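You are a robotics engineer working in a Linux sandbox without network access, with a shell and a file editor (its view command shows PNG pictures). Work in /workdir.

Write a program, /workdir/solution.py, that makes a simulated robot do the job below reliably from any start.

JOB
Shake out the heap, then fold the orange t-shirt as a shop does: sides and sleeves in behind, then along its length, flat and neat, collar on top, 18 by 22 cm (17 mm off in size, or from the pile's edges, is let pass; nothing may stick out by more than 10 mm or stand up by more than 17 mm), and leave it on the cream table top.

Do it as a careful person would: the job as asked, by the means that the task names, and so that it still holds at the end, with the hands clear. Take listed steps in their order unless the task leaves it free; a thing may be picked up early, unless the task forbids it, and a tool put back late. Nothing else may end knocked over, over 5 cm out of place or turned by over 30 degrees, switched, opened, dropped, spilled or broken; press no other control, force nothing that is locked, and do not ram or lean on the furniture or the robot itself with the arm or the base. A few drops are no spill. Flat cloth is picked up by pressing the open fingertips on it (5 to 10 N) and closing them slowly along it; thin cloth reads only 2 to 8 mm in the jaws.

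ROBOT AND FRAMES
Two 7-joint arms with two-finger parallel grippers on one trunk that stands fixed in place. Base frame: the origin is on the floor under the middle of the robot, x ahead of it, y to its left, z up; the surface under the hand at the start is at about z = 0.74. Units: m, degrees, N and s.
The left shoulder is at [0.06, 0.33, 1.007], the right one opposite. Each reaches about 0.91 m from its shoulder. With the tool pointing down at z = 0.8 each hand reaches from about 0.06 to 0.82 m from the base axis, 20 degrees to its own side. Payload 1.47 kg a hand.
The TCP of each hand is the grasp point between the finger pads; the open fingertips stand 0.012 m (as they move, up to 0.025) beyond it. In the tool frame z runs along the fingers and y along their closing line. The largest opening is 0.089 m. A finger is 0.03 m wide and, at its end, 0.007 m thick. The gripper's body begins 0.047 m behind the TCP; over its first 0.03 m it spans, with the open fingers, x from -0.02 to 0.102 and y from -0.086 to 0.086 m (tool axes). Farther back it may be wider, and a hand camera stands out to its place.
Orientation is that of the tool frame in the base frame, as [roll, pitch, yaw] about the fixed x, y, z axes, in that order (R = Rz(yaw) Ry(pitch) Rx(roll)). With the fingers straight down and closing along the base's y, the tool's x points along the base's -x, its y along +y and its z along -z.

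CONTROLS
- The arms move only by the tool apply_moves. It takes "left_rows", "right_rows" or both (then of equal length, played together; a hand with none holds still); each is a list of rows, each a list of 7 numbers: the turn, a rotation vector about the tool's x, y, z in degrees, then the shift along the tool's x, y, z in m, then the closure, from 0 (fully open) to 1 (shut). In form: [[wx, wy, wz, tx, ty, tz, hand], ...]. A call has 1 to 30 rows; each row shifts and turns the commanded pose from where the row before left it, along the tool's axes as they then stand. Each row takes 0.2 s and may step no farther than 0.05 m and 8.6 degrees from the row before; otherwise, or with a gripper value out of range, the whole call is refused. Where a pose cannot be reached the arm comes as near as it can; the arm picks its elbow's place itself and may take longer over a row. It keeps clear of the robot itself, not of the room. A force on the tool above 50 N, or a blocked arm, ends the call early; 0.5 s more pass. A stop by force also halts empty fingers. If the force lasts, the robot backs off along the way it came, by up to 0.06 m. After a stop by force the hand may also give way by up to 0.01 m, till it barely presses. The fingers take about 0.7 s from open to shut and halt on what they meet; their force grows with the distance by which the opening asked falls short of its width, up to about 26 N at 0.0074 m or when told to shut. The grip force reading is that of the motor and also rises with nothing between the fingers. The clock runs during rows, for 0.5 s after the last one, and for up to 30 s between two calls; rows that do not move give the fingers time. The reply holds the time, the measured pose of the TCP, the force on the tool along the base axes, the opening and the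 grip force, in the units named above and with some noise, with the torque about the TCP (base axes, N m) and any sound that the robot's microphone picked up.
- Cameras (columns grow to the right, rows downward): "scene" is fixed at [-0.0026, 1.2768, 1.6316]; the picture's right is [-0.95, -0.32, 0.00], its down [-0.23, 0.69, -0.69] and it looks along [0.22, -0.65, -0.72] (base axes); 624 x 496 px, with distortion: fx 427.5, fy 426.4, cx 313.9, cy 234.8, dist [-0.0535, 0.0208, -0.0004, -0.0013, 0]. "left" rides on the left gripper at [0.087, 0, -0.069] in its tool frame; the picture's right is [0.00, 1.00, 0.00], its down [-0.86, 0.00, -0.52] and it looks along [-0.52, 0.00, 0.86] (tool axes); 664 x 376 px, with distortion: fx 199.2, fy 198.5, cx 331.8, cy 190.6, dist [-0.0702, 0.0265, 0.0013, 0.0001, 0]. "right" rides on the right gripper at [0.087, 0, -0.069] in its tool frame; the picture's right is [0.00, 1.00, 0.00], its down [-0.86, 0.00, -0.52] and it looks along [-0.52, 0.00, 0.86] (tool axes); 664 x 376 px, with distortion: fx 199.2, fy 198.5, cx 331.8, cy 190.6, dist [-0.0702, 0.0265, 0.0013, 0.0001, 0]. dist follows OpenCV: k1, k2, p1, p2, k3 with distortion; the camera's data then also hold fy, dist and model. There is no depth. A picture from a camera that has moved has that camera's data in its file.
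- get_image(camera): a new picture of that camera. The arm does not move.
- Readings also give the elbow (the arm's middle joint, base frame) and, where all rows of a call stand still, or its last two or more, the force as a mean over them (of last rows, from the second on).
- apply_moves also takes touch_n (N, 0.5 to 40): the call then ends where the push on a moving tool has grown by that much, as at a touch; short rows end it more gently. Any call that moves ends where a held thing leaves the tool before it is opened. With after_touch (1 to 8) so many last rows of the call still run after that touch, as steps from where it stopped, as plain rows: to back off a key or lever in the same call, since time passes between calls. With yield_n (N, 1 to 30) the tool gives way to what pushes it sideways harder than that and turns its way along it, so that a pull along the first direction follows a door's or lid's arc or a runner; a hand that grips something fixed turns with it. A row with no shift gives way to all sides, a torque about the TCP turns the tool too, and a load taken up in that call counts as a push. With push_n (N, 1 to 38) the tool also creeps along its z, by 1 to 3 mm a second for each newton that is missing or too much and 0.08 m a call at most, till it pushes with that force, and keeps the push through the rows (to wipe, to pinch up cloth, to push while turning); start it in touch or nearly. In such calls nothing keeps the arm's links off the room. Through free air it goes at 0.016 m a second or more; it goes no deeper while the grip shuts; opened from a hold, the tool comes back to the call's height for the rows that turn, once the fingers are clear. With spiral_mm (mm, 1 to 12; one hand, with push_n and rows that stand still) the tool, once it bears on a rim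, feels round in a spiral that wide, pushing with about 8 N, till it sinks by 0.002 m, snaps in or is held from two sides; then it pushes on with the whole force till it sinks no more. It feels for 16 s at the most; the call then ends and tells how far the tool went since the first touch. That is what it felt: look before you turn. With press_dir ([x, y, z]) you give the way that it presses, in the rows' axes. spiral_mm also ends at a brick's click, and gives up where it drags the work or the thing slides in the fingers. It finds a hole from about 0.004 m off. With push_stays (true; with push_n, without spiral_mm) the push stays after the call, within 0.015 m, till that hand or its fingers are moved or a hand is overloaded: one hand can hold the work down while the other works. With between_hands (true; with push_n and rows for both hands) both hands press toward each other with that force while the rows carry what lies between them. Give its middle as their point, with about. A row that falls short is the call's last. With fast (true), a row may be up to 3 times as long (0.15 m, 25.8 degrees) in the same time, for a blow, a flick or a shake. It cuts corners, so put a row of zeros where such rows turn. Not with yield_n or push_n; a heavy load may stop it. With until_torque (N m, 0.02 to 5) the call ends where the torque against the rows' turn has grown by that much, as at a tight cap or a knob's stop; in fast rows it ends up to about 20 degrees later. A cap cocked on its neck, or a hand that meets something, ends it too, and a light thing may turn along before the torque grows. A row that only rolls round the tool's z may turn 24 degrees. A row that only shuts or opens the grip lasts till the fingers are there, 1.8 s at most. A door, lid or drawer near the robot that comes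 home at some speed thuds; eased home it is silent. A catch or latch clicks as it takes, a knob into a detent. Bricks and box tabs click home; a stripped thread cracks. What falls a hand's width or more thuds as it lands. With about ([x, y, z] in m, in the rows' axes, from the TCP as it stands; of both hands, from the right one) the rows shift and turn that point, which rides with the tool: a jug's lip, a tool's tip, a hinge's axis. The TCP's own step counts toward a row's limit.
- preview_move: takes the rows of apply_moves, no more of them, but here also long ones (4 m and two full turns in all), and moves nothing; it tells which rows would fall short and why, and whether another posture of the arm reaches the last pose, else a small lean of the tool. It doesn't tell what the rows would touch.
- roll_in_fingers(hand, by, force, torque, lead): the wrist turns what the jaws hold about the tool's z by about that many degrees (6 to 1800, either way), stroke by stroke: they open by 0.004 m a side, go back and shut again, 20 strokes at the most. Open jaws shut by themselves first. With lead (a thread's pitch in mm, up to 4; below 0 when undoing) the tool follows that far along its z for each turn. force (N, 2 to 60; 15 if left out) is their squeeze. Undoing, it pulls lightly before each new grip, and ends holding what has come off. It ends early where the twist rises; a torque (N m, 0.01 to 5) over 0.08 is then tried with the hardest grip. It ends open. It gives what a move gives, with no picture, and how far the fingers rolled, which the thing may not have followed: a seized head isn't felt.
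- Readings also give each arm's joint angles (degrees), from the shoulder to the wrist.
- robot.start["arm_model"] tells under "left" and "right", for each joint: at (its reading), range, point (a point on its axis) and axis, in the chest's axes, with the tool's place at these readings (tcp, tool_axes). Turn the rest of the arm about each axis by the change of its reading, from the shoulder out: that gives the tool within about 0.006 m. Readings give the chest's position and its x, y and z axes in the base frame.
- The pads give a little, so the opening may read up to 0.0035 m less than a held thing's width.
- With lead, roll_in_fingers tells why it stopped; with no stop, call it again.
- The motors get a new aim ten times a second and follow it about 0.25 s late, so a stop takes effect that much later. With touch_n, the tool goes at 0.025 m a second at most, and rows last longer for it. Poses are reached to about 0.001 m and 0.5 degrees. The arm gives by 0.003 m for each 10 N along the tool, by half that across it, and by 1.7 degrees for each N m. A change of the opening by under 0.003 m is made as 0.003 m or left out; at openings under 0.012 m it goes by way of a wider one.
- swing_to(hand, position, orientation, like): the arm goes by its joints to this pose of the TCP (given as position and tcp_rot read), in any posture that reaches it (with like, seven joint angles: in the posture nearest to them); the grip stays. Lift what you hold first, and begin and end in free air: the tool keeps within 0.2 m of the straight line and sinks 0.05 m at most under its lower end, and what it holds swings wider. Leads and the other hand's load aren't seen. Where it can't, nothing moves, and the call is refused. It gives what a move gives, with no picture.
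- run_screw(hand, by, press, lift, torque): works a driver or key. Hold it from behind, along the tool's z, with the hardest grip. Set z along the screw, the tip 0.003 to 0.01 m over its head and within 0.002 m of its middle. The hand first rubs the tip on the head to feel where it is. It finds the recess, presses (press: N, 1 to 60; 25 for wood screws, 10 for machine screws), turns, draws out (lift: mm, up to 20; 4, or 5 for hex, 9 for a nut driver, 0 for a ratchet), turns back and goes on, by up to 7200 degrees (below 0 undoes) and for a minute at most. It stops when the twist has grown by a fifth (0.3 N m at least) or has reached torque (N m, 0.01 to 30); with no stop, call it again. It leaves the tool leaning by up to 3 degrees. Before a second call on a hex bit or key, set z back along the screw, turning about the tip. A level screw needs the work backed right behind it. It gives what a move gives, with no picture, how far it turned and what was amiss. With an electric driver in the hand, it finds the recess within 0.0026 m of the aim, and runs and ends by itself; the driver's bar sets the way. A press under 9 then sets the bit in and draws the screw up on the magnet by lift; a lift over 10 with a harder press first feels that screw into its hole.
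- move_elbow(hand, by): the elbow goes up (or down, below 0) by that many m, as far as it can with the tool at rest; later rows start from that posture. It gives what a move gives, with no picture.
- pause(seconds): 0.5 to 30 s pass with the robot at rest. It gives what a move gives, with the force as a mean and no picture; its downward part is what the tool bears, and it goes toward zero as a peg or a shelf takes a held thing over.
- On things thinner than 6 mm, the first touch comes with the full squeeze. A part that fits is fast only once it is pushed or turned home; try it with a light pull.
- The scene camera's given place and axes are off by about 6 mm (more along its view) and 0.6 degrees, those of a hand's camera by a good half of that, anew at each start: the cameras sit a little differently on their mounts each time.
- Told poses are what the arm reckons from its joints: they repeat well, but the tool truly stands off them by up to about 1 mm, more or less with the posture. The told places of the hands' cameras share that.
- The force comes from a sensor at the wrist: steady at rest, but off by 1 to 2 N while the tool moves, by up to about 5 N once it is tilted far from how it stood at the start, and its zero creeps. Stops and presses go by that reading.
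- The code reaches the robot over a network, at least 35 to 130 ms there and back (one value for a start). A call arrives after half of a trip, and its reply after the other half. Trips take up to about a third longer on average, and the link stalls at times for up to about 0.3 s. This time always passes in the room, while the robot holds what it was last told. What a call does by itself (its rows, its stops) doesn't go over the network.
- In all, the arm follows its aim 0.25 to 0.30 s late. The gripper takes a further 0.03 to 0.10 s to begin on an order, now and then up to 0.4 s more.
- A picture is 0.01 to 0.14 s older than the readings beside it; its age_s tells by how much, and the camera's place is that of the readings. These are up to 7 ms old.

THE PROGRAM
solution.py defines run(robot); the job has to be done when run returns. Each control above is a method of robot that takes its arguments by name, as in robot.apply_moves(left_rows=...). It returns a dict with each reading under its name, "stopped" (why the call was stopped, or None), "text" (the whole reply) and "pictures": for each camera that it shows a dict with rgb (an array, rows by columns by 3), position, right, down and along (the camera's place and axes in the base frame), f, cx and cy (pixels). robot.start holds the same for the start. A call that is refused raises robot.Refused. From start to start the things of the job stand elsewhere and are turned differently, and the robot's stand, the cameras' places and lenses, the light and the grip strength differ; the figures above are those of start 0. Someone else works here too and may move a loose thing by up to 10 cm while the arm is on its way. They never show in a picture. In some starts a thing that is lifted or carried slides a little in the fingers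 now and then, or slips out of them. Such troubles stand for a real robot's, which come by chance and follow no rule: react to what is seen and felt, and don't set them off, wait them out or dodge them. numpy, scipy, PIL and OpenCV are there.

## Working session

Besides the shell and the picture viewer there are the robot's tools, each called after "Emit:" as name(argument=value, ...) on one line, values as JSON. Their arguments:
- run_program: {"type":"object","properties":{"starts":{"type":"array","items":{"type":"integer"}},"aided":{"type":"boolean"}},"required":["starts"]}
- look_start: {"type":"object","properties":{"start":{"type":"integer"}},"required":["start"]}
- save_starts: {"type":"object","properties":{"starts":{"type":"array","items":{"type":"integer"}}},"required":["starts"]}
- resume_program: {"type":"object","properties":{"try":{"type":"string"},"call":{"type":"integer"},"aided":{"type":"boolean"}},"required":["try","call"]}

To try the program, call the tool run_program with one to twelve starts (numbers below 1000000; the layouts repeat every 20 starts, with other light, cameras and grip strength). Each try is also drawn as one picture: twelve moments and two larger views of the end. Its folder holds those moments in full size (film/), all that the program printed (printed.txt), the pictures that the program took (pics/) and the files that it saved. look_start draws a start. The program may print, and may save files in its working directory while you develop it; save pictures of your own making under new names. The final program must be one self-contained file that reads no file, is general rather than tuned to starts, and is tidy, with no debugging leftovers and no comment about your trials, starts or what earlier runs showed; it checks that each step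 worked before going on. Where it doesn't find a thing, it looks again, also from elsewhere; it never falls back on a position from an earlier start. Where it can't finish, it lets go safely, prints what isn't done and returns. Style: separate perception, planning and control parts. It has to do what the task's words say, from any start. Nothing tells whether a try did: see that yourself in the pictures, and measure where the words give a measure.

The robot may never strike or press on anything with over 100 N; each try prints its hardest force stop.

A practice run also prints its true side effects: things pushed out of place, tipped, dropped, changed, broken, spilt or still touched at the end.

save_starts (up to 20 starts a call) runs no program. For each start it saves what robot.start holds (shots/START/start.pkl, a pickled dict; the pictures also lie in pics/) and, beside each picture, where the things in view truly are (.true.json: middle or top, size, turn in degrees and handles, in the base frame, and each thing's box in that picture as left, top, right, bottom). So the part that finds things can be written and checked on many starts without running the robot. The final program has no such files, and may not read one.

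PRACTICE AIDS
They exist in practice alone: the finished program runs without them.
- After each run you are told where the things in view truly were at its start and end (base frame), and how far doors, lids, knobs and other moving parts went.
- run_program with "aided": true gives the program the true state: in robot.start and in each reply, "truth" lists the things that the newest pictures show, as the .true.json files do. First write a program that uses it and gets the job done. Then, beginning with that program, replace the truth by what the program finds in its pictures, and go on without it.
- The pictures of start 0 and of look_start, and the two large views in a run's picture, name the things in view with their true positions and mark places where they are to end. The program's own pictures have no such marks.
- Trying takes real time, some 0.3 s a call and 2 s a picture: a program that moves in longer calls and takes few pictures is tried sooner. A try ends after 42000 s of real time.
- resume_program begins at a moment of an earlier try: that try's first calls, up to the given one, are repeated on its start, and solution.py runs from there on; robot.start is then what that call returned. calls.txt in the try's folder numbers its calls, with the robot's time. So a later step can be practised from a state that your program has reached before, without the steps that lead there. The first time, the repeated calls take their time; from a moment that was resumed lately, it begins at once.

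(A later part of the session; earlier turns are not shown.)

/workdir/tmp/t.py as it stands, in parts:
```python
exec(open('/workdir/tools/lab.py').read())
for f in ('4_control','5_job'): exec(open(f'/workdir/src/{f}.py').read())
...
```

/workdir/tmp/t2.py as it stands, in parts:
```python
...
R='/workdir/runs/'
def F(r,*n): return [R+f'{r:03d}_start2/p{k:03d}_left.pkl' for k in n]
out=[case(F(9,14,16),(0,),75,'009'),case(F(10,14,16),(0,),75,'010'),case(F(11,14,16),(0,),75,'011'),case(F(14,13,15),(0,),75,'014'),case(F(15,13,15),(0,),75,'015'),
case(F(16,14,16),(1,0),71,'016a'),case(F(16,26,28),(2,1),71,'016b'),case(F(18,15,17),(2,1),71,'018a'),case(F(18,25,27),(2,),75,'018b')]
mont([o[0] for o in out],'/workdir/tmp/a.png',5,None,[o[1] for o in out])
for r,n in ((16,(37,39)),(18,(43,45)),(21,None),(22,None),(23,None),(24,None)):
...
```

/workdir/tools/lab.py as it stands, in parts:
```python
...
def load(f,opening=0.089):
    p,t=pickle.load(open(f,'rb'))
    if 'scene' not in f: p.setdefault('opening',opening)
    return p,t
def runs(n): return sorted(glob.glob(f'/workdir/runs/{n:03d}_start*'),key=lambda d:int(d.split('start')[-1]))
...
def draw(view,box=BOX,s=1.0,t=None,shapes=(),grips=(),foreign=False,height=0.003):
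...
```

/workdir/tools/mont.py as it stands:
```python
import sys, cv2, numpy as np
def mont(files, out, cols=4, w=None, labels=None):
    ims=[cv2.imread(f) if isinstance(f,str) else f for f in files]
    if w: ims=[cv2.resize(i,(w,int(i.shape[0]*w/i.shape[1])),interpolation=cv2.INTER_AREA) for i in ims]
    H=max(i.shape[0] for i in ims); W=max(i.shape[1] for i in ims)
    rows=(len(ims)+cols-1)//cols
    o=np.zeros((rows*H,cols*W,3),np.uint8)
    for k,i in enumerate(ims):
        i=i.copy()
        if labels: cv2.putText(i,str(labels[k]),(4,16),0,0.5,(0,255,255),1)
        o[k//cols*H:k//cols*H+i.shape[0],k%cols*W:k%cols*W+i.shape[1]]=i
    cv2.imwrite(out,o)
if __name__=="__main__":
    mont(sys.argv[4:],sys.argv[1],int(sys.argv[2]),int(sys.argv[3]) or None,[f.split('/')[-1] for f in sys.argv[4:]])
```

Emit:
run_program(starts=[0,1,2,3,4,5,7,8,9,10,12,17], aided=true)

```text
start 0: the program ran to its end; ended at 591 s after 293 calls; force stops 0; side effects: none; picture: runs/025_start0/film.png
truly, at the start (base frame, m): cream table top top [0.597, 0.428, 0.74], turned 90.0 degrees; orange t-shirt middle [0.59, 0.447, 0.772], its own corners (two of the hem, then the upper outer ends) [[0.511, 0.443, 0.741], [0.583, 0.451, 0.741], [0.639, 0.349, 0.741], [0.535, 0.524, 0.741]], the middle of its top edge [0.674, 0.425, 0.745], 20% lying open; shallow tiffin tin middle [0.487, -0.272, 0.763], turned 90.0 degrees; shallow tiffin tin middle [0.632, -0.272, 0.763], turned 90.0 degrees
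truly, at the end (base frame, m): cream table top top [0.597, 0.428, 0.74], turned 90.0 degrees; orange t-shirt middle [0.351, 0.28, 0.746], its own corners (two of the hem, then the upper outer ends) [[0.398, 0.352, 0.75], [0.271, 0.538, 0.745], [0.556, 0.383, 0.746], [0.274, 0.029, 0.748]], the middle of its top edge [0.463, 0.144, 0.742], 69% lying open; shallow tiffin tin middle [0.487, -0.272, 0.763], turned 90.0 degrees; shallow tiffin tin middle [0.487, -0.412, 0.763], turned 90.0 degrees
Trying again: the right hand holds no cloth.

start 1: the program ran to its end; ended at 297 s after 153 calls; force stops 0; side effects: none; picture: runs/025_start1/film.png
truly, at the start (base frame, m): cream table top top [0.597, 0.328, 0.74], turned 90.0 degrees; orange t-shirt middle [0.59, 0.347, 0.772], its own corners (two of the hem, then the upper outer ends) [[0.511, 0.343, 0.741], [0.583, 0.351, 0.741], [0.639, 0.249, 0.741], [0.535, 0.424, 0.741]], the middle of its top edge [0.674, 0.325, 0.745], 20% lying open; shallow tiffin tin middle [0.487, -0.372, 0.763], turned 90.0 degrees
truly, at the end (base frame, m): cream table top top [0.597, 0.328, 0.74], turned 90.0 degrees; orange t-shirt middle [0.357, 0.084, 0.752], its own corners (two of the hem, then the upper outer ends) [[0.414, -0.037, 0.742], [0.287, -0.003, 0.751], [0.42, 0.059, 0.762], [0.356, 0.04, 0.745]], the middle of its top edge [0.336, -0.019, 0.751], 29% lying open; shallow tiffin tin middle [0.487, -0.372, 0.763], turned 90.0 degrees; shallow tiffin tin middle [0.487, -0.512, 0.763], turned 90.0 degrees

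start 2: the program ran to its end; ended at 442 s after 211 calls; force stops 0; side effects: child tee is still touched; picture: runs/025_start2/film.png
truly, at the start (base frame, m): cream table top top [0.597, 0.378, 0.74], turned 90.0 degrees; orange t-shirt middle [0.584, 0.379, 0.772], its own corners (two of the hem, then the upper outer ends) [[0.663, 0.384, 0.741], [0.591, 0.375, 0.741], [0.534, 0.477, 0.741], [0.639, 0.302, 0.741]], the middle of its top edge [0.5, 0.401, 0.745], 20% lying open; shallow tiffin tin middle [0.487, -0.322, 0.763], turned 90.0 degrees; shallow tiffin tin middle [0.632, -0.322, 0.763], turned 90.0 degrees; laundry tub middle [0.77, 0.052, 0.775], turned -69.0 degrees
truly, at the end (base frame, m): cream table top top [0.597, 0.378, 0.74], turned 90.0 degrees; orange t-shirt middle [0.44, 0.301, 0.747], its own corners (two of the hem, then the upper outer ends) [[0.497, 0.058, 0.754], [0.303, 0.132, 0.747], [0.275, 0.461, 0.766], [0.636, 0.287, 0.747]], the middle of its top edge [0.506, 0.48, 0.742], 82% lying open
Trying again: a hand fell short of its aim.
Trying again: a hand fell short of its aim.
Trying again: a hand fell short of its aim.
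Trying again: a hand fell short of its aim.
Trying again: a hand fell short of its aim.
Trying again: a hand fell short of its aim.

start 3: the program ran to its end; ended at 297 s after 136 calls; force stops 0; side effects: none; picture: runs/025_start3/film.png
truly, at the start (base frame, m): cream table top top [0.597, 0.428, 0.74], turned 90.0 degrees; orange t-shirt middle [0.59, 0.447, 0.772], its own corners (two of the hem, then the upper outer ends) [[0.511, 0.443, 0.741], [0.583, 0.451, 0.741], [0.639, 0.349, 0.741], [0.535, 0.524, 0.741]], the middle of its top edge [0.674, 0.425, 0.745], 20% lying open; laundry tub middle [0.774, 0.056, 0.775], turned -95.0 degrees; shallow tiffin tin middle [0.487, -0.272, 0.763], turned 90.0 degrees; shallow tiffin tin middle [0.632, -0.272, 0.763], turned 90.0 degrees
truly, at the end (base frame, m): cream table top top [0.597, 0.428, 0.74], turned 90.0 degrees; orange t-shirt middle [0.324, 0.304, 0.748], its own corners (two of the hem, then the upper outer ends) [[0.269, 0.035, 0.744], [0.446, 0.25, 0.741], [0.308, 0.453, 0.755], [0.491, 0.232, 0.742]], the middle of its top edge [0.381, 0.458, 0.742], 54% lying open; shallow tiffin tin middle [0.487, -0.272, 0.763], turned 90.0 degrees; shallow tiffin tin middle [0.487, -0.412, 0.763], turned 90.0 degrees

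start 4: the program ran to its end; ended at 289 s after 155 calls; force stops 0; side effects: none; picture: runs/025_start4/film.png
truly, at the start (base frame, m): cream table top top [0.597, 0.478, 0.74], turned 90.0 degrees; orange t-shirt middle [0.59, 0.497, 0.772], its own corners (two of the hem, then the upper outer ends) [[0.511, 0.493, 0.741], [0.583, 0.501, 0.741], [0.639, 0.399, 0.741], [0.535, 0.574, 0.741]], the middle of its top edge [0.674, 0.475, 0.745], 20% lying open; laundry tub middle [0.758, 0.093, 0.775], turned -62.0 degrees; shallow tiffin tin middle [0.487, -0.222, 0.763], turned 90.0 degrees
truly, at the end (base frame, m): cream table top top [0.597, 0.478, 0.74], turned 90.0 degrees; orange t-shirt middle [0.344, 0.095, 0.753], its own corners (two of the hem, then the upper outer ends) [[0.333, -0.007, 0.751], [0.285, 0.011, 0.754], [0.392, 0.079, 0.759], [0.344, 0.052, 0.745]], the middle of its top edge [0.309, 0.0, 0.747], 26% lying open; shallow tiffin tin middle [0.487, -0.222, 0.763], turned 90.0 degrees; shallow tiffin tin middle [0.487, -0.362, 0.763], turned 90.0 degrees; tiffin lid middle [0.477, -0.502, 0.757], turned 90.0 degrees
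Trying again: stopped in row 3 (right hand): the held thing left the tool; the commanded pose is now the measured one.
The shirt is folded and lies on the table.

start 5: the program ran to its end; ended at 232 s after 122 calls; force stops 2, the hardest at 190 N; side effects: none; picture: runs/025_start5/film.png
truly, at the start (base frame, m): cream table top top [0.597, 0.528, 0.74], turned 90.0 degrees; orange t-shirt middle [0.584, 0.529, 0.772], its own corners (two of the hem, then the upper outer ends) [[0.663, 0.534, 0.741], [0.591, 0.525, 0.741], [0.534, 0.627, 0.741], [0.639, 0.452, 0.741]], the middle of its top edge [0.5, 0.551, 0.745], 20% lying open; shallow tiffin tin middle [0.487, -0.172, 0.763], turned 90.0 degrees
truly, at the end (base frame, m): cream table top top [0.597, 0.528, 0.74], turned 90.0 degrees; orange t-shirt middle [0.335, 0.29, 0.748], its own corners (two of the hem, then the upper outer ends) [[0.249, 0.554, 0.746], [0.356, 0.304, 0.744], [0.265, 0.041, 0.745], [0.532, 0.401, 0.741]], the middle of its top edge [0.428, 0.163, 0.742], 64% lying open; shallow tiffin tin middle [0.487, -0.312, 0.763], turned 90.0 degrees; shallow tiffin tin middle [0.487, -0.172, 0.763], turned 90.0 degrees; tiffin lid middle [0.477, -0.452, 0.757], turned 90.0 degrees
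Trying again: a hand fell short of its aim.
Trying again: a hand fell short of its aim.
Trying again: stopped in row 3 (left hand): the force on the tool passed its limit at 102 N (the readings are from after the stop); the commanded pose is now the measured one.
Trying again: stopped in row 3 (left hand): the force on the tool passed its limit at 190 N (the readings are from after the stop); the commanded pose is now the measured one.

start 7: the program ran to its end; ended at 426 s after 216 calls; force stops 0; side effects: none; picture: runs/025_start7/film.png
truly, at the start (base frame, m): cream table top top [0.597, 0.528, 0.74], turned 90.0 degrees; orange t-shirt middle [0.59, 0.547, 0.772], its own corners (two of the hem, then the upper outer ends) [[0.511, 0.543, 0.741], [0.583, 0.551, 0.741], [0.639, 0.449, 0.741], [0.535, 0.624, 0.741]], the middle of its top edge [0.674, 0.525, 0.745], 20% lying open; shallow tiffin tin middle [0.487, -0.172, 0.763], turned 90.0 degrees; shallow tiffin tin middle [0.632, -0.172, 0.763], turned 90.0 degrees; shallow tiffin tin middle [0.487, -0.312, 0.763], turned 90.0 degrees; deep tiffin tin middle [0.632, -0.312, 0.773], turned 90.0 degrees; laundry tub middle [0.806, 0.137, 0.775], turned -83.0 degrees
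truly, at the end (base frame, m): cream table top top [0.597, 0.528, 0.74], turned 90.0 degrees; orange t-shirt middle [0.395, 0.44, 0.755], its own corners (two of the hem, then the upper outer ends) [[0.376, 0.232, 0.754], [0.366, 0.257, 0.754], [0.423, 0.445, 0.774], [0.362, 0.428, 0.748]], the middle of its top edge [0.415, 0.612, 0.747], 39% lying open; shallow tiffin tin middle [0.487, -0.312, 0.763], turned 90.0 degrees; shallow tiffin tin middle [0.487, -0.172, 0.763], turned 90.0 degrees; tiffin lid middle [0.477, -0.452, 0.757], turned 90.0 degrees
Trying again: a hand fell short of its aim.
Trying again: a hand fell short of its aim.
Trying again: a hand fell short of its aim.
Trying again: a hand fell short of its aim.
Trying again: a hand fell short of its aim.

start 8: the program ran to its end; ended at 295 s after 154 calls; force stops 0; side effects: none; picture: runs/025_start8/film.png
truly, at the start (base frame, m): cream table top top [0.597, 0.428, 0.74], turned 90.0 degrees; orange t-shirt middle [0.584, 0.429, 0.772], its own corners (two of the hem, then the upper outer ends) [[0.663, 0.433, 0.741], [0.591, 0.425, 0.741], [0.535, 0.527, 0.741], [0.639, 0.352, 0.741]], the middle of its top edge [0.5, 0.451, 0.745], 20% lying open; shallow tiffin tin middle [0.487, -0.272, 0.763], turned 90.0 degrees; shallow tiffin tin middle [0.632, -0.272, 0.763], turned 90.0 degrees
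truly, at the end (base frame, m): cream table top top [0.597, 0.428, 0.74], turned 90.0 degrees; orange t-shirt middle [0.341, 0.096, 0.755], its own corners (two of the hem, then the upper outer ends) [[0.357, -0.013, 0.747], [0.277, 0.017, 0.749], [0.392, 0.08, 0.762], [0.414, 0.101, 0.761]], the middle of its top edge [0.311, 0.002, 0.755], 27% lying open; shallow tiffin tin middle [0.487, -0.272, 0.763], turned 90.0 degrees; shallow tiffin tin middle [0.487, -0.412, 0.763], turned 90.0 degrees
Trying again: a hand fell short of its aim.
The shirt is folded and lies on the table.

start 9: the program ran to its end; ended at 291 s after 150 calls; force stops 0; side effects: none; picture: runs/025_start9/film.png
truly, at the start (base frame, m): cream table top top [0.597, 0.428, 0.74], turned 90.0 degrees; orange t-shirt middle [0.584, 0.429, 0.772], its own corners (two of the hem, then the upper outer ends) [[0.663, 0.433, 0.741], [0.591, 0.425, 0.741], [0.535, 0.527, 0.741], [0.639, 0.352, 0.741]], the middle of its top edge [0.5, 0.451, 0.745], 20% lying open; shallow tiffin tin middle [0.487, -0.272, 0.763], turned 90.0 degrees; shallow tiffin tin middle [0.632, -0.272, 0.763], turned 90.0 degrees; laundry tub middle [0.777, 0.083, 0.775], turned -72.0 degrees
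truly, at the end (base frame, m): cream table top top [0.597, 0.428, 0.74], turned 90.0 degrees; orange t-shirt middle [0.326, 0.065, 0.753], its own corners (two of the hem, then the upper outer ends) [[0.357, -0.031, 0.753], [0.31, -0.028, 0.746], [0.331, 0.068, 0.756], [0.368, 0.043, 0.753]], the middle of its top edge [0.328, -0.027, 0.763], 26% lying open; shallow tiffin tin middle [0.487, -0.272, 0.763], turned 90.0 degrees; shallow tiffin tin middle [0.487, -0.412, 0.763], turned 90.0 degrees
Trying again: a hand fell short of its aim.
The shirt is folded and lies on the table.

start 10: the program ran to its end; ended at 341 s after 162 calls; force stops 0; side effects: none; picture: runs/025_start10/film.png
truly, at the start (base frame, m): cream table top top [0.597, 0.428, 0.74], turned 90.0 degrees; orange t-shirt middle [0.584, 0.429, 0.772], its own corners (two of the hem, then the upper outer ends) [[0.663, 0.434, 0.741], [0.591, 0.425, 0.741], [0.534, 0.527, 0.741], [0.639, 0.352, 0.741]], the middle of its top edge [0.5, 0.451, 0.745], 20% lying open
truly, at the end (base frame, m): cream table top top [0.597, 0.428, 0.74], turned 90.0 degrees; orange t-shirt middle [0.428, 0.334, 0.747], its own corners (two of the hem, then the upper outer ends) [[0.453, 0.092, 0.742], [0.216, 0.219, 0.748], [0.455, 0.422, 0.747], [0.662, 0.376, 0.741]], the middle of its top edge [0.458, 0.518, 0.742], 70% lying open; shallow tiffin tin middle [0.487, -0.272, 0.763], turned 90.0 degrees; shallow tiffin tin middle [0.487, -0.412, 0.763], turned 90.0 degrees
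Trying again: a hand fell short of its aim.

start 12: the program ran to its end; ended at 320 s after 164 calls; force stops 0; side effects: none; picture: runs/025_start12/film.png
truly, at the start (base frame, m): cream table top top [0.597, 0.428, 0.74], turned 90.0 degrees; orange t-shirt middle [0.584, 0.429, 0.772], its own corners (two of the hem, then the upper outer ends) [[0.663, 0.433, 0.741], [0.591, 0.425, 0.741], [0.535, 0.527, 0.741], [0.639, 0.352, 0.741]], the middle of its top edge [0.5, 0.451, 0.745], 20% lying open; shallow tiffin tin middle [0.487, -0.272, 0.763], turned 90.0 degrees; shallow tiffin tin middle [0.632, -0.272, 0.763], turned 90.0 degrees; laundry tub middle [0.777, 0.066, 0.775], turned -84.0 degrees
truly, at the end (base frame, m): cream table top top [0.597, 0.428, 0.74], turned 90.0 degrees; orange t-shirt middle [0.352, 0.301, 0.746], its own corners (two of the hem, then the upper outer ends) [[0.429, 0.343, 0.741], [0.244, 0.562, 0.743], [0.552, 0.423, 0.744], [0.263, 0.041, 0.742]], the middle of its top edge [0.475, 0.176, 0.743], 70% lying open; shallow tiffin tin middle [0.487, -0.272, 0.763], turned 90.0 degrees; shallow tiffin tin middle [0.487, -0.412, 0.763], turned 90.0 degrees
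Trying again: a hand fell short of its aim.
Trying again: a hand fell short of its aim.
Trying again: a hand fell short of its aim.

start 17: the program ran to its end; ended at 392 s after 190 calls; force stops 0; side effects: none; picture: runs/025_start17/film.png
truly, at the start (base frame, m): cream table top top [0.597, 0.478, 0.74], turned 90.0 degrees; orange t-shirt middle [0.584, 0.479, 0.772], its own corners (two of the hem, then the upper outer ends) [[0.663, 0.483, 0.741], [0.591, 0.475, 0.741], [0.535, 0.577, 0.741], [0.639, 0.402, 0.741]], the middle of its top edge [0.5, 0.501, 0.745], 20% lying open; shallow tiffin tin middle [0.487, -0.222, 0.763], turned 90.0 degrees; shallow tiffin tin middle [0.632, -0.222, 0.763], turned 90.0 degrees
truly, at the end (base frame, m): cream table top top [0.597, 0.478, 0.74], turned 90.0 degrees; orange t-shirt middle [0.448, 0.32, 0.747], its own corners (two of the hem, then the upper outer ends) [[0.272, 0.127, 0.748], [0.535, 0.084, 0.744], [0.618, 0.323, 0.741], [0.456, 0.427, 0.747]], the middle of its top edge [0.442, 0.476, 0.744], 72% lying open; laundry tub middle [0.872, 0.146, 0.775], turned -97.0 degrees; shallow tiffin tin middle [0.487, -0.222, 0.763], turned 90.0 degrees
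Trying again: a hand fell short of its aim.
Trying again: a hand fell short of its aim.
Trying again: a hand fell short of its aim.
Trying again: a hand fell short of its aim.
Trying again: a hand fell short of its aim.
Trying again: a hand fell short of its aim.
```

```bash
cd /workdir; cat > tools/sum.py <<'E'
import sys,glob,re
for d in sorted(glob.glob(f'/workdir/runs/{int(sys.argv[1]):03d}_start*'),key=lambda d:int(d.split('start')[-1])):
    if len(sys.argv)>2 and d.split('start')[-1] not in sys.argv[2:]: continue
    out=[]; n=t=0; real=0
    for l in open(d+'/log.txt'):
        m=re.match(r'(\d+) apply \d*r (\d+)/\S+ t(\S+)',l)
        if m: n,t=int(m[1]),float(m[3]); real+=int(m[2])
        elif l.startswith('## '):
            w=l[3:].split()
            if w[0]=='state': continue
            if w[0]=='fold?': out.append(f"F{w[1]}{'+' if ' True ' in l else '-'}@{n}")
            elif w[0]=='side': out.append(('slv' if w[2]=='True' else 'sho')+f'@{n}')
            elif w[0]=='mishap': out.append(f"!{' '.join(w[1:4])}@{n}")
            elif w[0]=='pile': out.append(' '.join(w))
            elif w[0]!='hem': out.append(w[0]+f'@{n}')
    print(d.split('start')[-1],f't{t:.0f} real{real/60:.0f}m:',' '.join(out))
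E
python3 tools/sum.py 25; grep -v " pic " runs/025_start5/log.txt | cut -c1-250 | sed -n '25,140p'
```

```text
0 t591 real152m: shake@5 diagonal@28 sho@48 slv@62 F0-@75 slv@75 F0+@88 F1+@101 F2+@114 F2+@123 !the right hand@129 F2-@135 shake@135 shake@158 sho@185 sho@199 slv@213 F0-@226 slv@226 F0+@239 F1+@252 F2-@265 F1-@265 shake@265 shake@292
1 t297 real87m: shake@5 diagonal@28 sho@48 sho@62 slv@76 F0-@89 slv@89 F0+@102 F1+@115 F2+@128 F2+@137 pile 0.213 0.223 0.004 0.009
2 t442 real130m: shake@5 sho@32 F0-@46 slv@46 !a hand fell@48 slv@54 !a hand fell@63 shake@69 sho@96 F0-@110 slv@110 !a hand fell@119 slv@125 !a hand fell@134 shake@140 sho@167 sho@181 !a hand fell@183 sho@189 slv@203 !a hand fell@211
3 t297 real114m: shake@5 diagonal@28 sho@48 shake@62 shake@85 shake@112 shake@135
4 t289 real87m: shake@5 diagonal@28 sho@48 sho@62 !stopped in row@69 sho@75 slv@89 F0+@102 F1+@115 F2+@128 F2+@137 pile 0.186 0.222 0.008 0.015
5 t232 real68m: shake@5 sho@32 slv@46 !a hand fell@55 slv@61 !a hand fell@70 shake@76 !stopped in row@80 shake@85 !stopped in row@89 shake@94 shake@121
7 t426 real124m: shake@5 diagonal@28 sho@48 shake@62 sho@85 sho@99 F0-@113 slv@113 !a hand fell@122 sho@128 F0-@142 sho@142 F0-@156 sho@156 !a hand fell@167 F0-@173 sho@173 !a hand fell@175 shake@181 !a hand fell@192 shake@198 !a hand fell@209 shake@215
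8 t295 real100m: shake@5 sho@32 sho@46 F0-@60 slv@60 !a hand fell@69 slv@75 F0-@88 slv@88 F0+@101 F1+@114 F2+@127 F2+@136 pile 0.193 0.217 0.007 0.012
9 t291 real86m: shake@5 sho@28 sho@42 F0-@56 slv@56 !a hand fell@65 slv@71 F0-@84 slv@84 F0+@97 F1+@110 F2+@123 F2+@132 pile 0.191 0.212 0.01 -0.003
10 t341 real115m: shake@5 sho@32 sho@46 F0-@60 sho@60 shake@74 !a hand fell@76 shake@81 shake@108 diagonal@131 sho@147 F0-@161 shake@161
12 t319 real107m: shake@5 sho@32 diagonal@46 !a hand fell@48 diagonal@54 !a hand fell@56 shake@62 !a hand fell@73 shake@79 diagonal@102 sho@122 F0-@136 shake@136 shake@163
17 t392 real120m: shake@5 sho@32 slv@46 !a hand fell@55 slv@61 !a hand fell@70 shake@76 sho@99 F0-@113 slv@113 !a hand fell@122 slv@128 !a hand fell@133 shake@139 sho@166 diagonal@180 !a hand fell@182 diagonal@188 !a hand fell@190
30 apply 1r 3/1.1 t60.4 l[0.367, 0.342, 1.192] F[-0.1, 0.4, -0.1] w89.0 
32 apply 9r 7/2.5 t62.9 l[0.367, 0.295, 1.195] F[0.1, 0.4, 0.0] w89.0 
## state () 0.1023 False the shirt is not folded
## side lay False Frame(origin=array([0.13214813, 0.19021683]), angle=34.94060231613167) Frame(origin=array([0.385, 0.1  ]), angle=np.float64(75.0))
34 apply 12r 15/5.6 t68.5 l[0.522, 0.304, 0.884] F[0.1, 0.0, -0.1] w49.6 r[0.256, 0.046, 0.884] F[0.0, 0.0, -0.1] w49.6 
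37 apply 3r 11/1.7 t70.2 l[0.523, 0.304, 0.767] F[0.0, 0.1, 0.4] w49.6 r[0.259, 0.047, 0.767] F[-0.4, -0.4, 2.3] w49.6 
38 apply 8r 60/2.3 t72.5 l[0.501, 0.3, 0.766] F[0.9, -0.2, 6.6] w2.6 r[0.269, 0.07, 0.769] F[-0.6, -0.7, 6.9] w3.8 
39 apply 11r 80/2.8 t75.3 l[0.562, 0.369, 1.172] F[0.0, -0.2, 0.1] w2.6 r[0.402, 0.092, 1.116] F[0.3, -0.3, 0.4] w2.6 
40 apply 8r 109/4.1 t79.4 l[0.557, 0.368, 1.171] F[0.5, -0.2, -0.2] w2.6 r[0.402, 0.091, 1.118] F[0.1, -0.3, 0.1] w2.6 
41 apply 18r 129/4.2 t83.6 l[0.36, 0.484, 0.773] F[0.2, -0.1, 0.4] w2.6 r[0.252, 0.179, 0.772] F[0.0, -0.5, 0.4] w2.6 
42 apply 8r 67/2.4 t86.0 l[0.397, 0.51, 0.866] F[0.0, -0.1, 0.3] w39.7 r[0.253, 0.134, 0.866] F[0.4, -0.6, 0.4] w40.0 
43 apply 4r 12/2.9 t88.9 r[0.302, -0.248, 1.064] F[-0.1, -0.3, 0.3] w88.3 
44 apply 3r 5/1.2 t90.1 l[0.44, 0.333, 1.154] F[0.2, 0.7, -0.2] w89.0 
46 apply 9r 7/2.5 t92.6 l[0.441, 0.283, 1.154] F[-0.3, 0.3, 0.2] w89.0 
## state (0,) 0.1209 True the shirt is not folded
## side lay True Frame(origin=array([0.37896953, 0.13385677]), angle=75.71046684483278) Frame(origin=array([0.385, 0.1  ]), angle=np.float64(75.0))
48 apply 7r 14/5.1 t97.7 l[0.675, 0.388, 0.883] F[0.3, 0.2, 0.4] w49.9 r[0.527, 0.11, 0.887] F[-0.3, 0.1, 0.1] w49.9 
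51 apply 3r 33/2.6 t100.3 l[0.677, 0.39, 0.767] F[0.1, -0.2, 0.2] w49.9 r[0.528, 0.11, 0.767] F[0.2, 0.0, 0.4] w49.9 
52 apply 8r 63/2.2 t102.5 l[0.654, 0.394, 0.766] F[0.5, 0.3, 7.3] w3.2 r[0.511, 0.113, 0.767] F[-0.1, 0.4, 6.4] w3.5  the left forearm leant on something, up to 14 N
53 apply 12r 106/3.9 t106.4 l[0.57, 0.429, 1.251] F[0.3, -0.1, -0.1] w3.2 r[0.537, 0.113, 1.217] F[-0.5, 0.2, 0.1] w3.2  the right wrist leant on something, up to 13 N
54 apply 21r 210/7.0 t113.4 l[0.274, 0.455, 0.777] F[0.4, 0.0, 0.3] w3.2 r[0.267, 0.139, 0.771] F[-0.1, 0.1, 0.7] w3.2 
55 apply 8r 23/0.8 t114.2 l[0.274, 0.455, 0.778] F[-0.1, 0.0, 0.4] w20.5 r[0.259, 0.137, 0.772] F[-0.1, -0.3, 0.3] w20.5 
## mishap a hand fell short of its aim
56 apply 4r 29/1.5 t115.7 r[0.26, 0.137, 0.914] F[0.3, 0.0, -0.1] w20.5 
57 apply 8r 48/2.6 t118.3 l[0.273, 0.454, 0.914] F[0.1, -0.1, 0.1] w50.6 
58 apply 4r 4/1.4 t119.7 r[0.3, -0.25, 1.065] F[-0.4, -0.4, 0.5] w88.3 
59 apply 3r 4/1.2 t120.9 l[0.458, 0.307, 1.155] F[0.0, 0.5, 0.1] w89.0 
61 apply 9r 7/2.5 t123.4 l[0.457, 0.352, 1.154] F[-0.2, -0.1, 0.1] w89.0 
## state () 0.1367 False the shirt is not folded
## side lay True Frame(origin=array([0.39713815, 0.0906693 ]), angle=75.99573476769062) Frame(origin=array([0.385, 0.1  ]), angle=np.float64(75.0))
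63 apply 12r 14/4.9 t128.3 l[0.263, 0.461, 0.885] F[0.4, 0.2, 0.0] w49.6 r[0.256, 0.142, 0.883] F[0.0, 0.0, 0.7] w49.9 
66 apply 3r 13/2.1 t130.4 l[0.264, 0.461, 0.767] F[-0.1, -0.1, 0.1] w49.6 r[0.259, 0.143, 0.767] F[-0.4, -0.4, 0.2] w49.9 
67 apply 8r 73/2.3 t132.7 l[0.29, 0.455, 0.767] F[-0.3, 0.3, 8.0] w2.9 r[0.282, 0.136, 0.767] F[-1.8, 0.1, 6.9] w3.2 
68 apply 14r 91/3.4 t136.1 l[0.576, 0.437, 1.244] F[0.3, 0.1, -0.3] w2.9 r[0.544, 0.112, 1.214] F[-0.7, -0.4, 0.1] w3.2 
69 apply 20r 126/4.7 t140.8 l[0.276, 0.462, 0.772] F[0.2, -0.1, 0.1] w2.9 r[0.273, 0.142, 0.772] F[0.1, -0.3, 0.2] w3.2 
70 apply 8r 57/2.0 t142.8 l[0.255, 0.468, 0.772] F[0.1, 0.1, 0.1] w39.7 r[0.244, 0.151, 0.774] F[-0.3, -0.5, 0.0] w40.3 
## mishap a hand fell short of its aim
71 apply 4r 38/1.4 t144.2 r[0.243, 0.151, 0.914] F[0.3, -0.3, 0.3] w40.3 
72 apply 4r 20/1.4 t145.6 l[0.257, 0.467, 0.915] F[-0.4, 0.0, 0.0] w39.7 
73 apply 4r 5/1.6 t147.2 r[0.3, -0.249, 1.064] F[-0.1, 0.3, 0.3] w89.0 
74 apply 3r 3/1.2 t148.4 l[0.448, 0.275, 1.154] F[0.4, 0.9, 0.1] w89.0 
76 apply 9r 7/2.5 t150.9 l[0.445, 0.322, 1.154] F[0.2, 0.0, -0.3] w89.0 
## state () 0.1427 False the shirt is not folded
## shake out [Frame(origin=array([0.39259069, 0.09400448]), angle=75.67387853569487), Frame(origin=array([0.39259069, 0.09400448]), angle=75.67387853569487)] 0.142728 2
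78 apply 9r 15/5.3 t156.2 l[0.698, 0.328, 0.882] F[0.1, -0.1, -0.1] w50.6 
80 apply 3r 4/1.7 t157.9 l[0.699, 0.328, 0.789] F[0.0, 0.0, -0.1] w50.6 stopped in row 3 (left hand): the force on the tool passed its limit at 102 N (the reading stops so far: 1, the hardest at 102 N
## mishap stopped in row 3 (left hand): the force on the tool passed its limit at 102 N (the readings are from after the stop); the commanded pose is now the measured one
81 apply 1r 2/0.8 t158.7 r[0.3, -0.25, 1.064] F[-0.2, -0.2, -0.1] w89.0  stops so far: 1, the hardest at 102 N
82 apply 3r 3/1.2 t159.9 l[0.699, 0.329, 0.914] F[0.1, 0.6, -0.1] w50.6  stops so far: 1, the hardest at 102 N
83 apply 3r 5/1.8 t161.7 l[0.446, 0.276, 1.154] F[0.4, -0.5, 0.3] w89.0  stops so far: 1, the hardest at 102 N
85 apply 9r 7/2.5 t164.2 l[0.447, 0.328, 1.154] F[0.0, 0.0, -0.2] w89.0  stops so far: 1, the hardest at 102 N
## state () 0.1427 False the shirt is not folded
## shake out [Frame(origin=array([0.39289375, 0.09468678]), angle=76.04525877406654), Frame(origin=array([0.39289375, 0.09468678]), angle=76.04525877406654)] 0.142656 3
87 apply 9r 13/5.0 t169.2 l[0.696, 0.333, 0.883] F[-0.2, 0.5, 0.1] w50.6  stops so far: 1, the hardest at 102 N
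89 apply 3r 17/1.8 t171.0 l[0.7, 0.333, 0.777] F[0.1, 0.1, 0.0] w50.6 stopped in row 3 (left hand): the force on the tool passed its limit at 190 N (the reading stops so far: 2, the hardest at 190 N
## mishap stopped in row 3 (left hand): the force on the tool passed its limit at 190 N (the readings are from after the stop); the commanded pose is now the measured one
90 apply 1r 11/0.8 t171.8 r[0.3, -0.25, 1.064] F[-0.2, -0.1, 0.3] w89.0  stops so far: 2, the hardest at 190 N
91 apply 4r 9/1.6 t173.4 l[0.7, 0.333, 0.915] F[0.2, -0.2, 0.1] w50.6  stops so far: 2, the hardest at 190 N
92 apply 3r 5/2.0 t175.4 l[0.447, 0.279, 1.153] F[-0.1, -0.2, 0.0] w89.0  stops so far: 2, the hardest at 190 N
94 apply 9r 8/3.3 t178.7 l[0.444, 0.327, 1.155] F[0.1, -0.1, 0.1] w89.0  stops so far: 2, the hardest at 190 N
## state () 0.1432 False the shirt is not folded
## shake out [Frame(origin=array([0.39340608, 0.09421811]), angle=75.82156913834461), Frame(origin=array([0.39340608, 0.09421811]), angle=75.82156913834461)] 0.14322 4
96 apply 6r 12/4.9 t183.6 l[0.538, 0.069, 0.882] F[0.1, -0.5, 0.2] w50.6  stops so far: 2, the hardest at 190 N
98 apply 3r 15/1.6 t185.2 l[0.541, 0.068, 0.768] F[0.2, 0.0, 0.6] w50.6  stops so far: 2, the hardest at 190 N
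99 apply 8r 63/2.2 t187.4 l[0.532, 0.09, 0.768] F[-0.3, -0.7, 7.6] w3.2  stops so far: 2, the hardest at 190 N
100 apply 14r 92/3.5 t190.9 l[0.421, 0.202, 1.301] F[0.1, 0.3, -0.2] w3.2  stops so far: 2, the hardest at 190 N
101 apply 8r 64/2.7 t193.6 l[0.415, 0.203, 1.299] F[-0.1, 0.1, -0.9] w3.2  stops so far: 2, the hardest at 190 N
102 apply 21r 141/4.8 t198.4 l[0.402, 0.64, 0.785] F[0.2, 0.0, 0.0] w3.2  stops so far: 2, the hardest at 190 N
103 apply 4r 64/2.1 t200.5 r[0.375, 0.223, 1.072] F[-0.7, 0.1, -0.1] w89.0  stops so far: 2, the hardest at 190 N
105 apply 2r 39/1.5 t202.0 r[0.414, 0.188, 0.889] F[-1.9, 0.4, 0.9] w49.6  stops so far: 2, the hardest at 190 N
106 apply 3r 41/1.2 t203.2 r[0.417, 0.188, 0.767] F[-0.7, -0.2, 4.3] w49.9  stops so far: 2, the hardest at 190 N
107 apply 8r 95/2.2 t205.4 r[0.404, 0.207, 0.769] F[0.0, -1.9, 8.8] w2.9  stops so far: 2, the hardest at 190 N
108 apply 11r 90/2.8 t208.2 l[0.48, 0.471, 1.164] F[0.0, 0.3, -0.2] w3.2 r[0.478, 0.05, 1.161] F[-0.5, 0.2, 0.0] w2.9  stops so far: 2, the hardest at 190 N
109 apply 2r 122/4.4 t212.6 l[0.481, 0.557, 1.164] F[0.0, -2.0, -0.4] w3.5 stopped in row 2 (left hand): the force on the tool changed by as much as was asked; the c stops so far: 2, the hardest at 190 N
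110 apply 1r 27/0.8 t213.4 l[0.479, 0.548, 1.164] F[-0.3, -1.4, -0.3] w3.5 r[0.479, 0.049, 1.164] F[-0.5, 1.0, -0.3] w2.9  stops so far: 2, the hardest at 190 N
111 apply 8r 84/2.7 t216.1 l[0.478, 0.547, 1.165] F[0.2, -0.7, -0.2] w3.5 r[0.471, 0.048, 1.164] F[-1.8, 1.8, 0.5] w2.9  stops so far: 2, the hardest at 190 N
112 apply 19r 130/4.5 t220.6 l[0.261, 0.547, 0.773] F[0.7, -1.3, 1.6] w3.5 r[0.261, 0.047, 0.773] F[0.2, 1.0, 1.2] w2.9  stops so far: 2, the hardest at 190 N
113 apply 8r 51/2.2 t222.8 l[0.258, 0.591, 0.866] F[0.0, 0.2, 0.1] w40.0 r[0.281, 0.01, 0.866] F[-0.6, -0.2, -0.2] w39.7  stops so far: 2, the hardest at 190 N
114 apply 3r 4/1.4 t224.2 r[0.301, -0.251, 1.064] F[-0.4, 0.1, -0.2] w88.3  stops so far: 2, the hardest at 190 N
115 apply 5r 6/1.6 t225.8 l[0.439, 0.304, 1.154] F[0.6, 0.2, 0.0] w89.0  stops so far: 2, the hardest at 190 N
117 apply 9r 7/2.5 t228.3 l[0.44, 0.255, 1.154] F[-0.2, 0.1, 0.3] w89.0  stops so far: 2, the hardest at 190 N
119 apply 1r 3/1.2 t229.5 l[0.358, 0.27, 1.193] F[0.5, 0.1, -0.7] w89.0  stops so far: 2, the hardest at 190 N
121 apply 9r 8/2.5 t232.0 l[0.357, 0.317, 1.195] F[0.4, -0.1, 0.0] w89.0  stops so far: 2, the hardest at 190 N
## state () 0.0935 True the shirt is not folded
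## shake out [Frame(origin=array([0.13966045, 0.46104742]), angle=-45.11452946933747)] 0.093468 0
timeout
```

```bash
cd /workdir && ls runs/025_start5 | head -8; sed -n 52,57p runs/025_start5/calls.txt | cut -c1-400; for s in 2 7 8 9 10 12 17; do echo "== $s"; grep -v " pic " runs/025_start$s/log.txt | grep -B2 "## mishap" | grep -v "^--" | grep -v "## mishap" | sed 's/F\[[^]]*\]//g' | cut -c1-200; done; grep -H "leant\|strike\|struck" runs/025_start*/log.txt | sed 's/F\[[^]]*\]//g;s/runs.025_start//' | cut -c1-250
```

```text
calls.txt
film
film.png
log.txt
p001_scene.pkl
p004_left.pkl
p006_left.pkl
p008_left.pkl
52 102.5 s apply_moves
53 106.4 s apply_moves
54 113.4 s apply_moves
55 114.2 s apply_moves
56 115.7 s apply_moves
57 118.3 s apply_moves
== 2
## side lay True Frame(origin=array([0.33936618, 0.12036166]), angle=75.27180712584511) Frame(origin=array([0.385, 0.1  ]), angle=np.float64(75.0))
48 apply 7r 16/5.5 t97.2 l[0.655, 0.362, 0.886]  w50.2 r[0.441, 0.054, 0.905]  w50.2 
62 apply 21r 188/5.8 t122.2 l[0.269, 0.459, 0.775]  w3.3 r[0.286, 0.131, 0.771]  w3.3 
63 apply 8r 25/0.9 t123.1 l[0.269, 0.459, 0.775]  w20.1 r[0.278, 0.128, 0.772]  w20.5 
118 apply 21r 191/6.9 t243.8 l[0.272, 0.458, 0.775]  w3.6 r[0.281, 0.142, 0.772]  w3.3 
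119 apply 8r 28/1.4 t245.2 l[0.271, 0.458, 0.775]  w19.5 r[0.272, 0.138, 0.772]  w20.1 
133 apply 21r 168/5.6 t273.9 l[0.274, 0.465, 0.77]  w3.3 r[0.281, 0.144, 0.772]  w3.6 
134 apply 8r 53/2.5 t276.4 l[0.254, 0.47, 0.772]  w39.9 r[0.251, 0.151, 0.774]  w39.6 
## side lay False Frame(origin=array([0.38960552, 0.14984842]), angle=70.25130671113511) Frame(origin=array([0.385, 0.1  ]), angle=np.float64(75.0))
183 apply 10r 15/6.2 t382.9 l[0.405, 0.563, 0.884]  w49.5 r[0.26, 0.06, 0.938]  w57.8 
210 apply 12r 60/3.8 t436.6 l[0.571, 0.425, 1.259]  w3.3 r[0.54, 0.112, 1.22]  w3.3 
211 apply 22r 91/5.5 t442.1 l[0.278, 0.453, 0.779]  w3.3 r[0.275, 0.142, 0.776]  w2.6 
== 7
121 apply 21r 156/6.0 t247.5 l[0.275, 0.444, 0.775]  w2.3 r[0.268, 0.146, 0.772]  w3.5 
122 apply 8r 39/1.3 t248.8 l[0.275, 0.444, 0.775]  w19.5 r[0.259, 0.143, 0.773]  w19.5 
166 apply 8r 94/2.3 t340.2 l[0.396, 0.503, 0.867]  w39.8 r[0.281, 0.126, 0.866]  w39.8 
167 apply 4r 11/1.4 t341.6 r[0.282, 0.108, 0.876]  w51.5 
## side lay False Frame(origin=array([0.42055658, 0.11902617]), angle=73.30922944986337) Frame(origin=array([0.385, 0.1  ]), angle=np.float64(75.0))
175 apply 9r 15/5.0 t354.6 l[0.411, 0.54, 0.883]  w49.9 r[0.282, -0.029, 0.968]  w65.5 
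190 apply 4r 35/2.2 t384.8 r[0.356, 0.104, 1.072]  w88.5 
192 apply 2r 29/1.8 t386.6 r[0.372, 0.145, 0.994]  w69.4 
207 apply 4r 28/1.6 t415.1 r[0.373, 0.213, 1.075]  w88.9 
209 apply 7r 20/1.3 t416.4 r[0.371, 0.214, 1.07]  w82.7 
== 8
68 apply 21r 173/5.4 t139.4 l[0.271, 0.448, 0.776]  w2.8 r[0.27, 0.141, 0.773]  w3.8 
69 apply 8r 45/1.4 t140.8 l[0.271, 0.448, 0.776]  w19.6 r[0.262, 0.138, 0.772]  w19.9 
== 9
64 apply 20r 215/6.8 t137.5 l[0.273, 0.448, 0.773]  w3.6 r[0.279, 0.146, 0.772]  w3.6 
65 apply 8r 37/1.4 t138.9 l[0.273, 0.448, 0.772]  w19.5 r[0.27, 0.142, 0.772]  w19.5 
== 10
## shake out [Frame(origin=array([0.39204515, 0.13341754]), angle=75.4519474895138), Frame(origin=array([0.39204515, 0.13341754]), angle=75.4519474895138)] 0.11036 0
76 apply 8r 17/6.6 t157.4 l[0.294, 0.198, 0.937]  w54.7 
== 12
## diagonal Frame(origin=array([0.39172086, 0.10313474]), angle=78.32023331868436)
48 apply 14r 15/5.7 t94.2 l[0.655, 0.338, 0.883]  w50.4 r[0.262, 0.049, 0.923]  w57.6 
## diagonal Frame(origin=array([0.39237008, 0.10247831]), angle=78.38184068668897)
56 apply 14r 13/5.2 t107.0 l[0.656, 0.342, 0.884]  w49.6 r[0.274, -0.025, 0.959]  w65.3 
71 apply 4r 67/2.2 t136.4 r[0.354, 0.086, 1.072]  w88.8 
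73 apply 8r 55/2.1 t138.5 r[0.353, 0.088, 1.071]  w84.0 
== 17
54 apply 21r 245/7.4 t109.8 l[0.272, 0.441, 0.776]  w3.5 r[0.271, 0.135, 0.773]  w3.5 
55 apply 8r 53/2.3 t112.1 l[0.272, 0.441, 0.776]  w19.5 r[0.263, 0.134, 0.772]  w19.5 
69 apply 20r 140/4.7 t141.1 l[0.28, 0.466, 0.772]  w3.2 r[0.28, 0.136, 0.773]  w2.7 
70 apply 8r 69/2.5 t143.6 l[0.249, 0.474, 0.774]  w40.5 r[0.238, 0.149, 0.776]  w40.0 
121 apply 21r 142/4.7 t252.0 l[0.277, 0.464, 0.777]  w3.2 r[0.282, 0.135, 0.775]  w3.2 
122 apply 8r 76/3.1 t255.1 l[0.261, 0.458, 0.777]  w40.5 r[0.252, 0.125, 0.778]  w40.5 
130 apply 12r 14/5.5 t268.9 l[0.243, 0.458, 0.884]  w50.0 r[0.255, 0.138, 0.885]  w49.5 
133 apply 3r 4/1.5 t270.4 l[0.245, 0.46, 0.815]  w50.0 r[0.255, 0.138, 0.807]  w49.5 
## diagonal Frame(origin=array([0.40272578, 0.10452501]), angle=81.80105420845628)
182 apply 14r 16/6.0 t376.5 l[0.648, 0.354, 0.884]  w50.0 r[0.264, 0.085, 0.906]  w49.5 
## diagonal Frame(origin=array([0.40213603, 0.10479276]), angle=81.7804006929707)
190 apply 14r 16/6.6 t391.8 l[0.647, 0.353, 0.884]  w50.0 r[0.268, 0.046, 0.926]  w57.5 
5/log.txt:52 apply 8r 63/2.2 t102.5 l[0.654, 0.394, 0.766]  w3.2 r[0.511, 0.113, 0.767]  w3.5  the left forearm leant on something, up to 14 N
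5/log.txt:53 apply 12r 106/3.9 t106.4 l[0.57, 0.429, 1.251]  w3.2 r[0.537, 0.113, 1.217]  w3.2  the right wrist leant on something, up to 13 N
```

```bash
cd /workdir && cat > tools/states.py <<'E'
"""Montage of every survey of a run: python3 tools/states.py run [starts...]"""
exec(open('/workdir/tools/lab.py').read())
import re
ims=[];lab=[];COLS=int(os.environ.get('COLS',8)); S=float(os.environ.get('S',0.48))
for d in runs(int(sys.argv[1])):
    no=d.split('start')[-1]
    if len(sys.argv)>2 and no not in sys.argv[2:]: continue
    lines=open(d+'/log.txt').read().split('\n'); last=[]
    for i,l in enumerate(lines):
        m=re.match(r'(\d+) pic left',l)
        if m: last.append(int(m[1]))
        if l.startswith('## state'):
            nxt=' '.join(''.join(x[3:].split()[:3])[:13] for x in lines[i+1:i+4] if x.startswith('## '))
            nxt=nxt.replace('Frame','').replace('sidelay','').replace('fold?','F').replace('(origin=','').replace('(o','').replace('(','')
            L=[load(d+f'/p{k:03d}_left.pkl') for k in last[-2:]]
            class V: pictures=[l[0] for l in L]
            ims.append(draw(V,box=(0.14,0.84,-0.15,0.68),s=S,t=L[-1][1])); lab.append(f'{no}@{last[-1]} {nxt}')
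    while len(ims)%COLS: ims.append(np.zeros_like(ims[0])); lab.append('')
mont(ims,'/workdir/tmp/a.png',COLS,None,lab)
E
python3 tools/states.py 25 1 4 8 9
```

```text
(no output)
```

View /workdir/tmp/a.png

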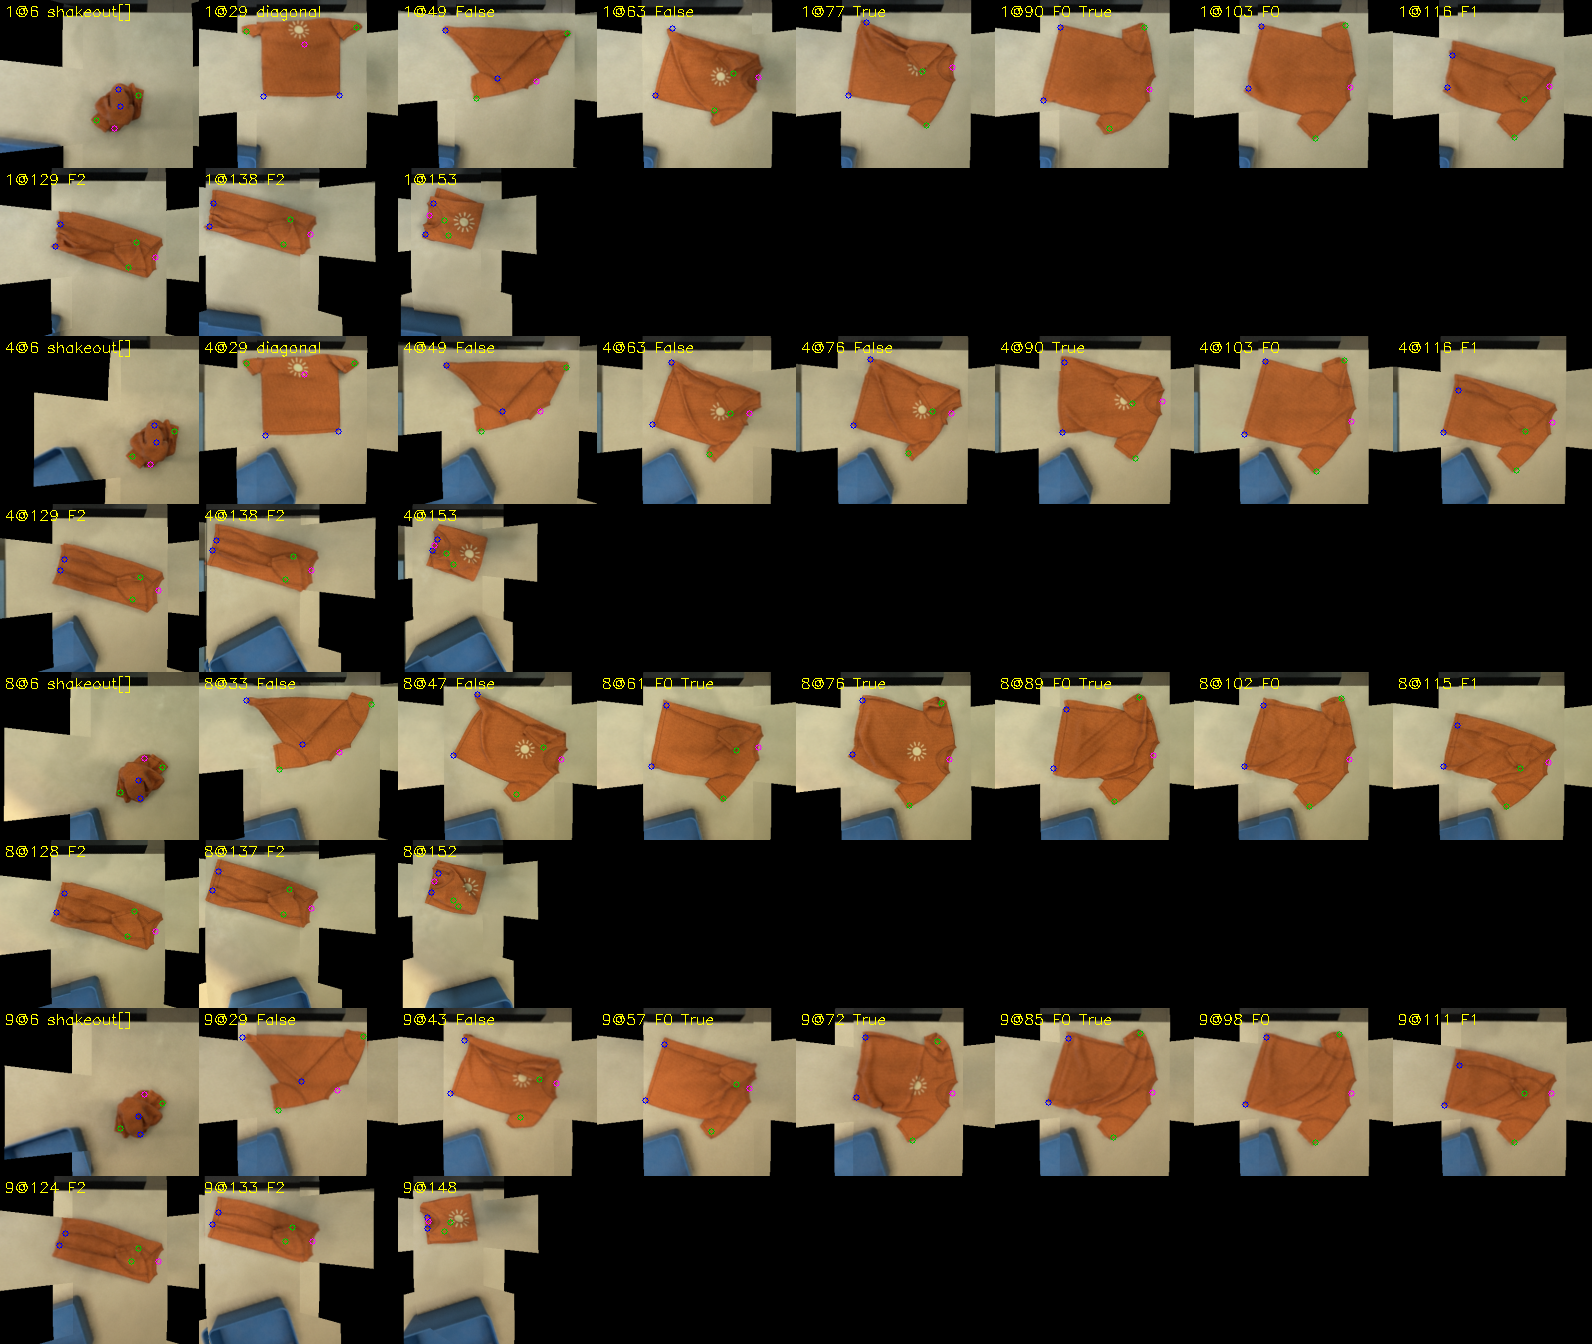

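```bash
cd /workdir && COLS=10 S=0.42 python3 tools/states.py 25 0 2 3 5 && cp tmp/a.png tmp/b.png && COLS=10 S=0.42 python3 tools/states.py 25 7 10 12 17
```

```text
(no output)
```

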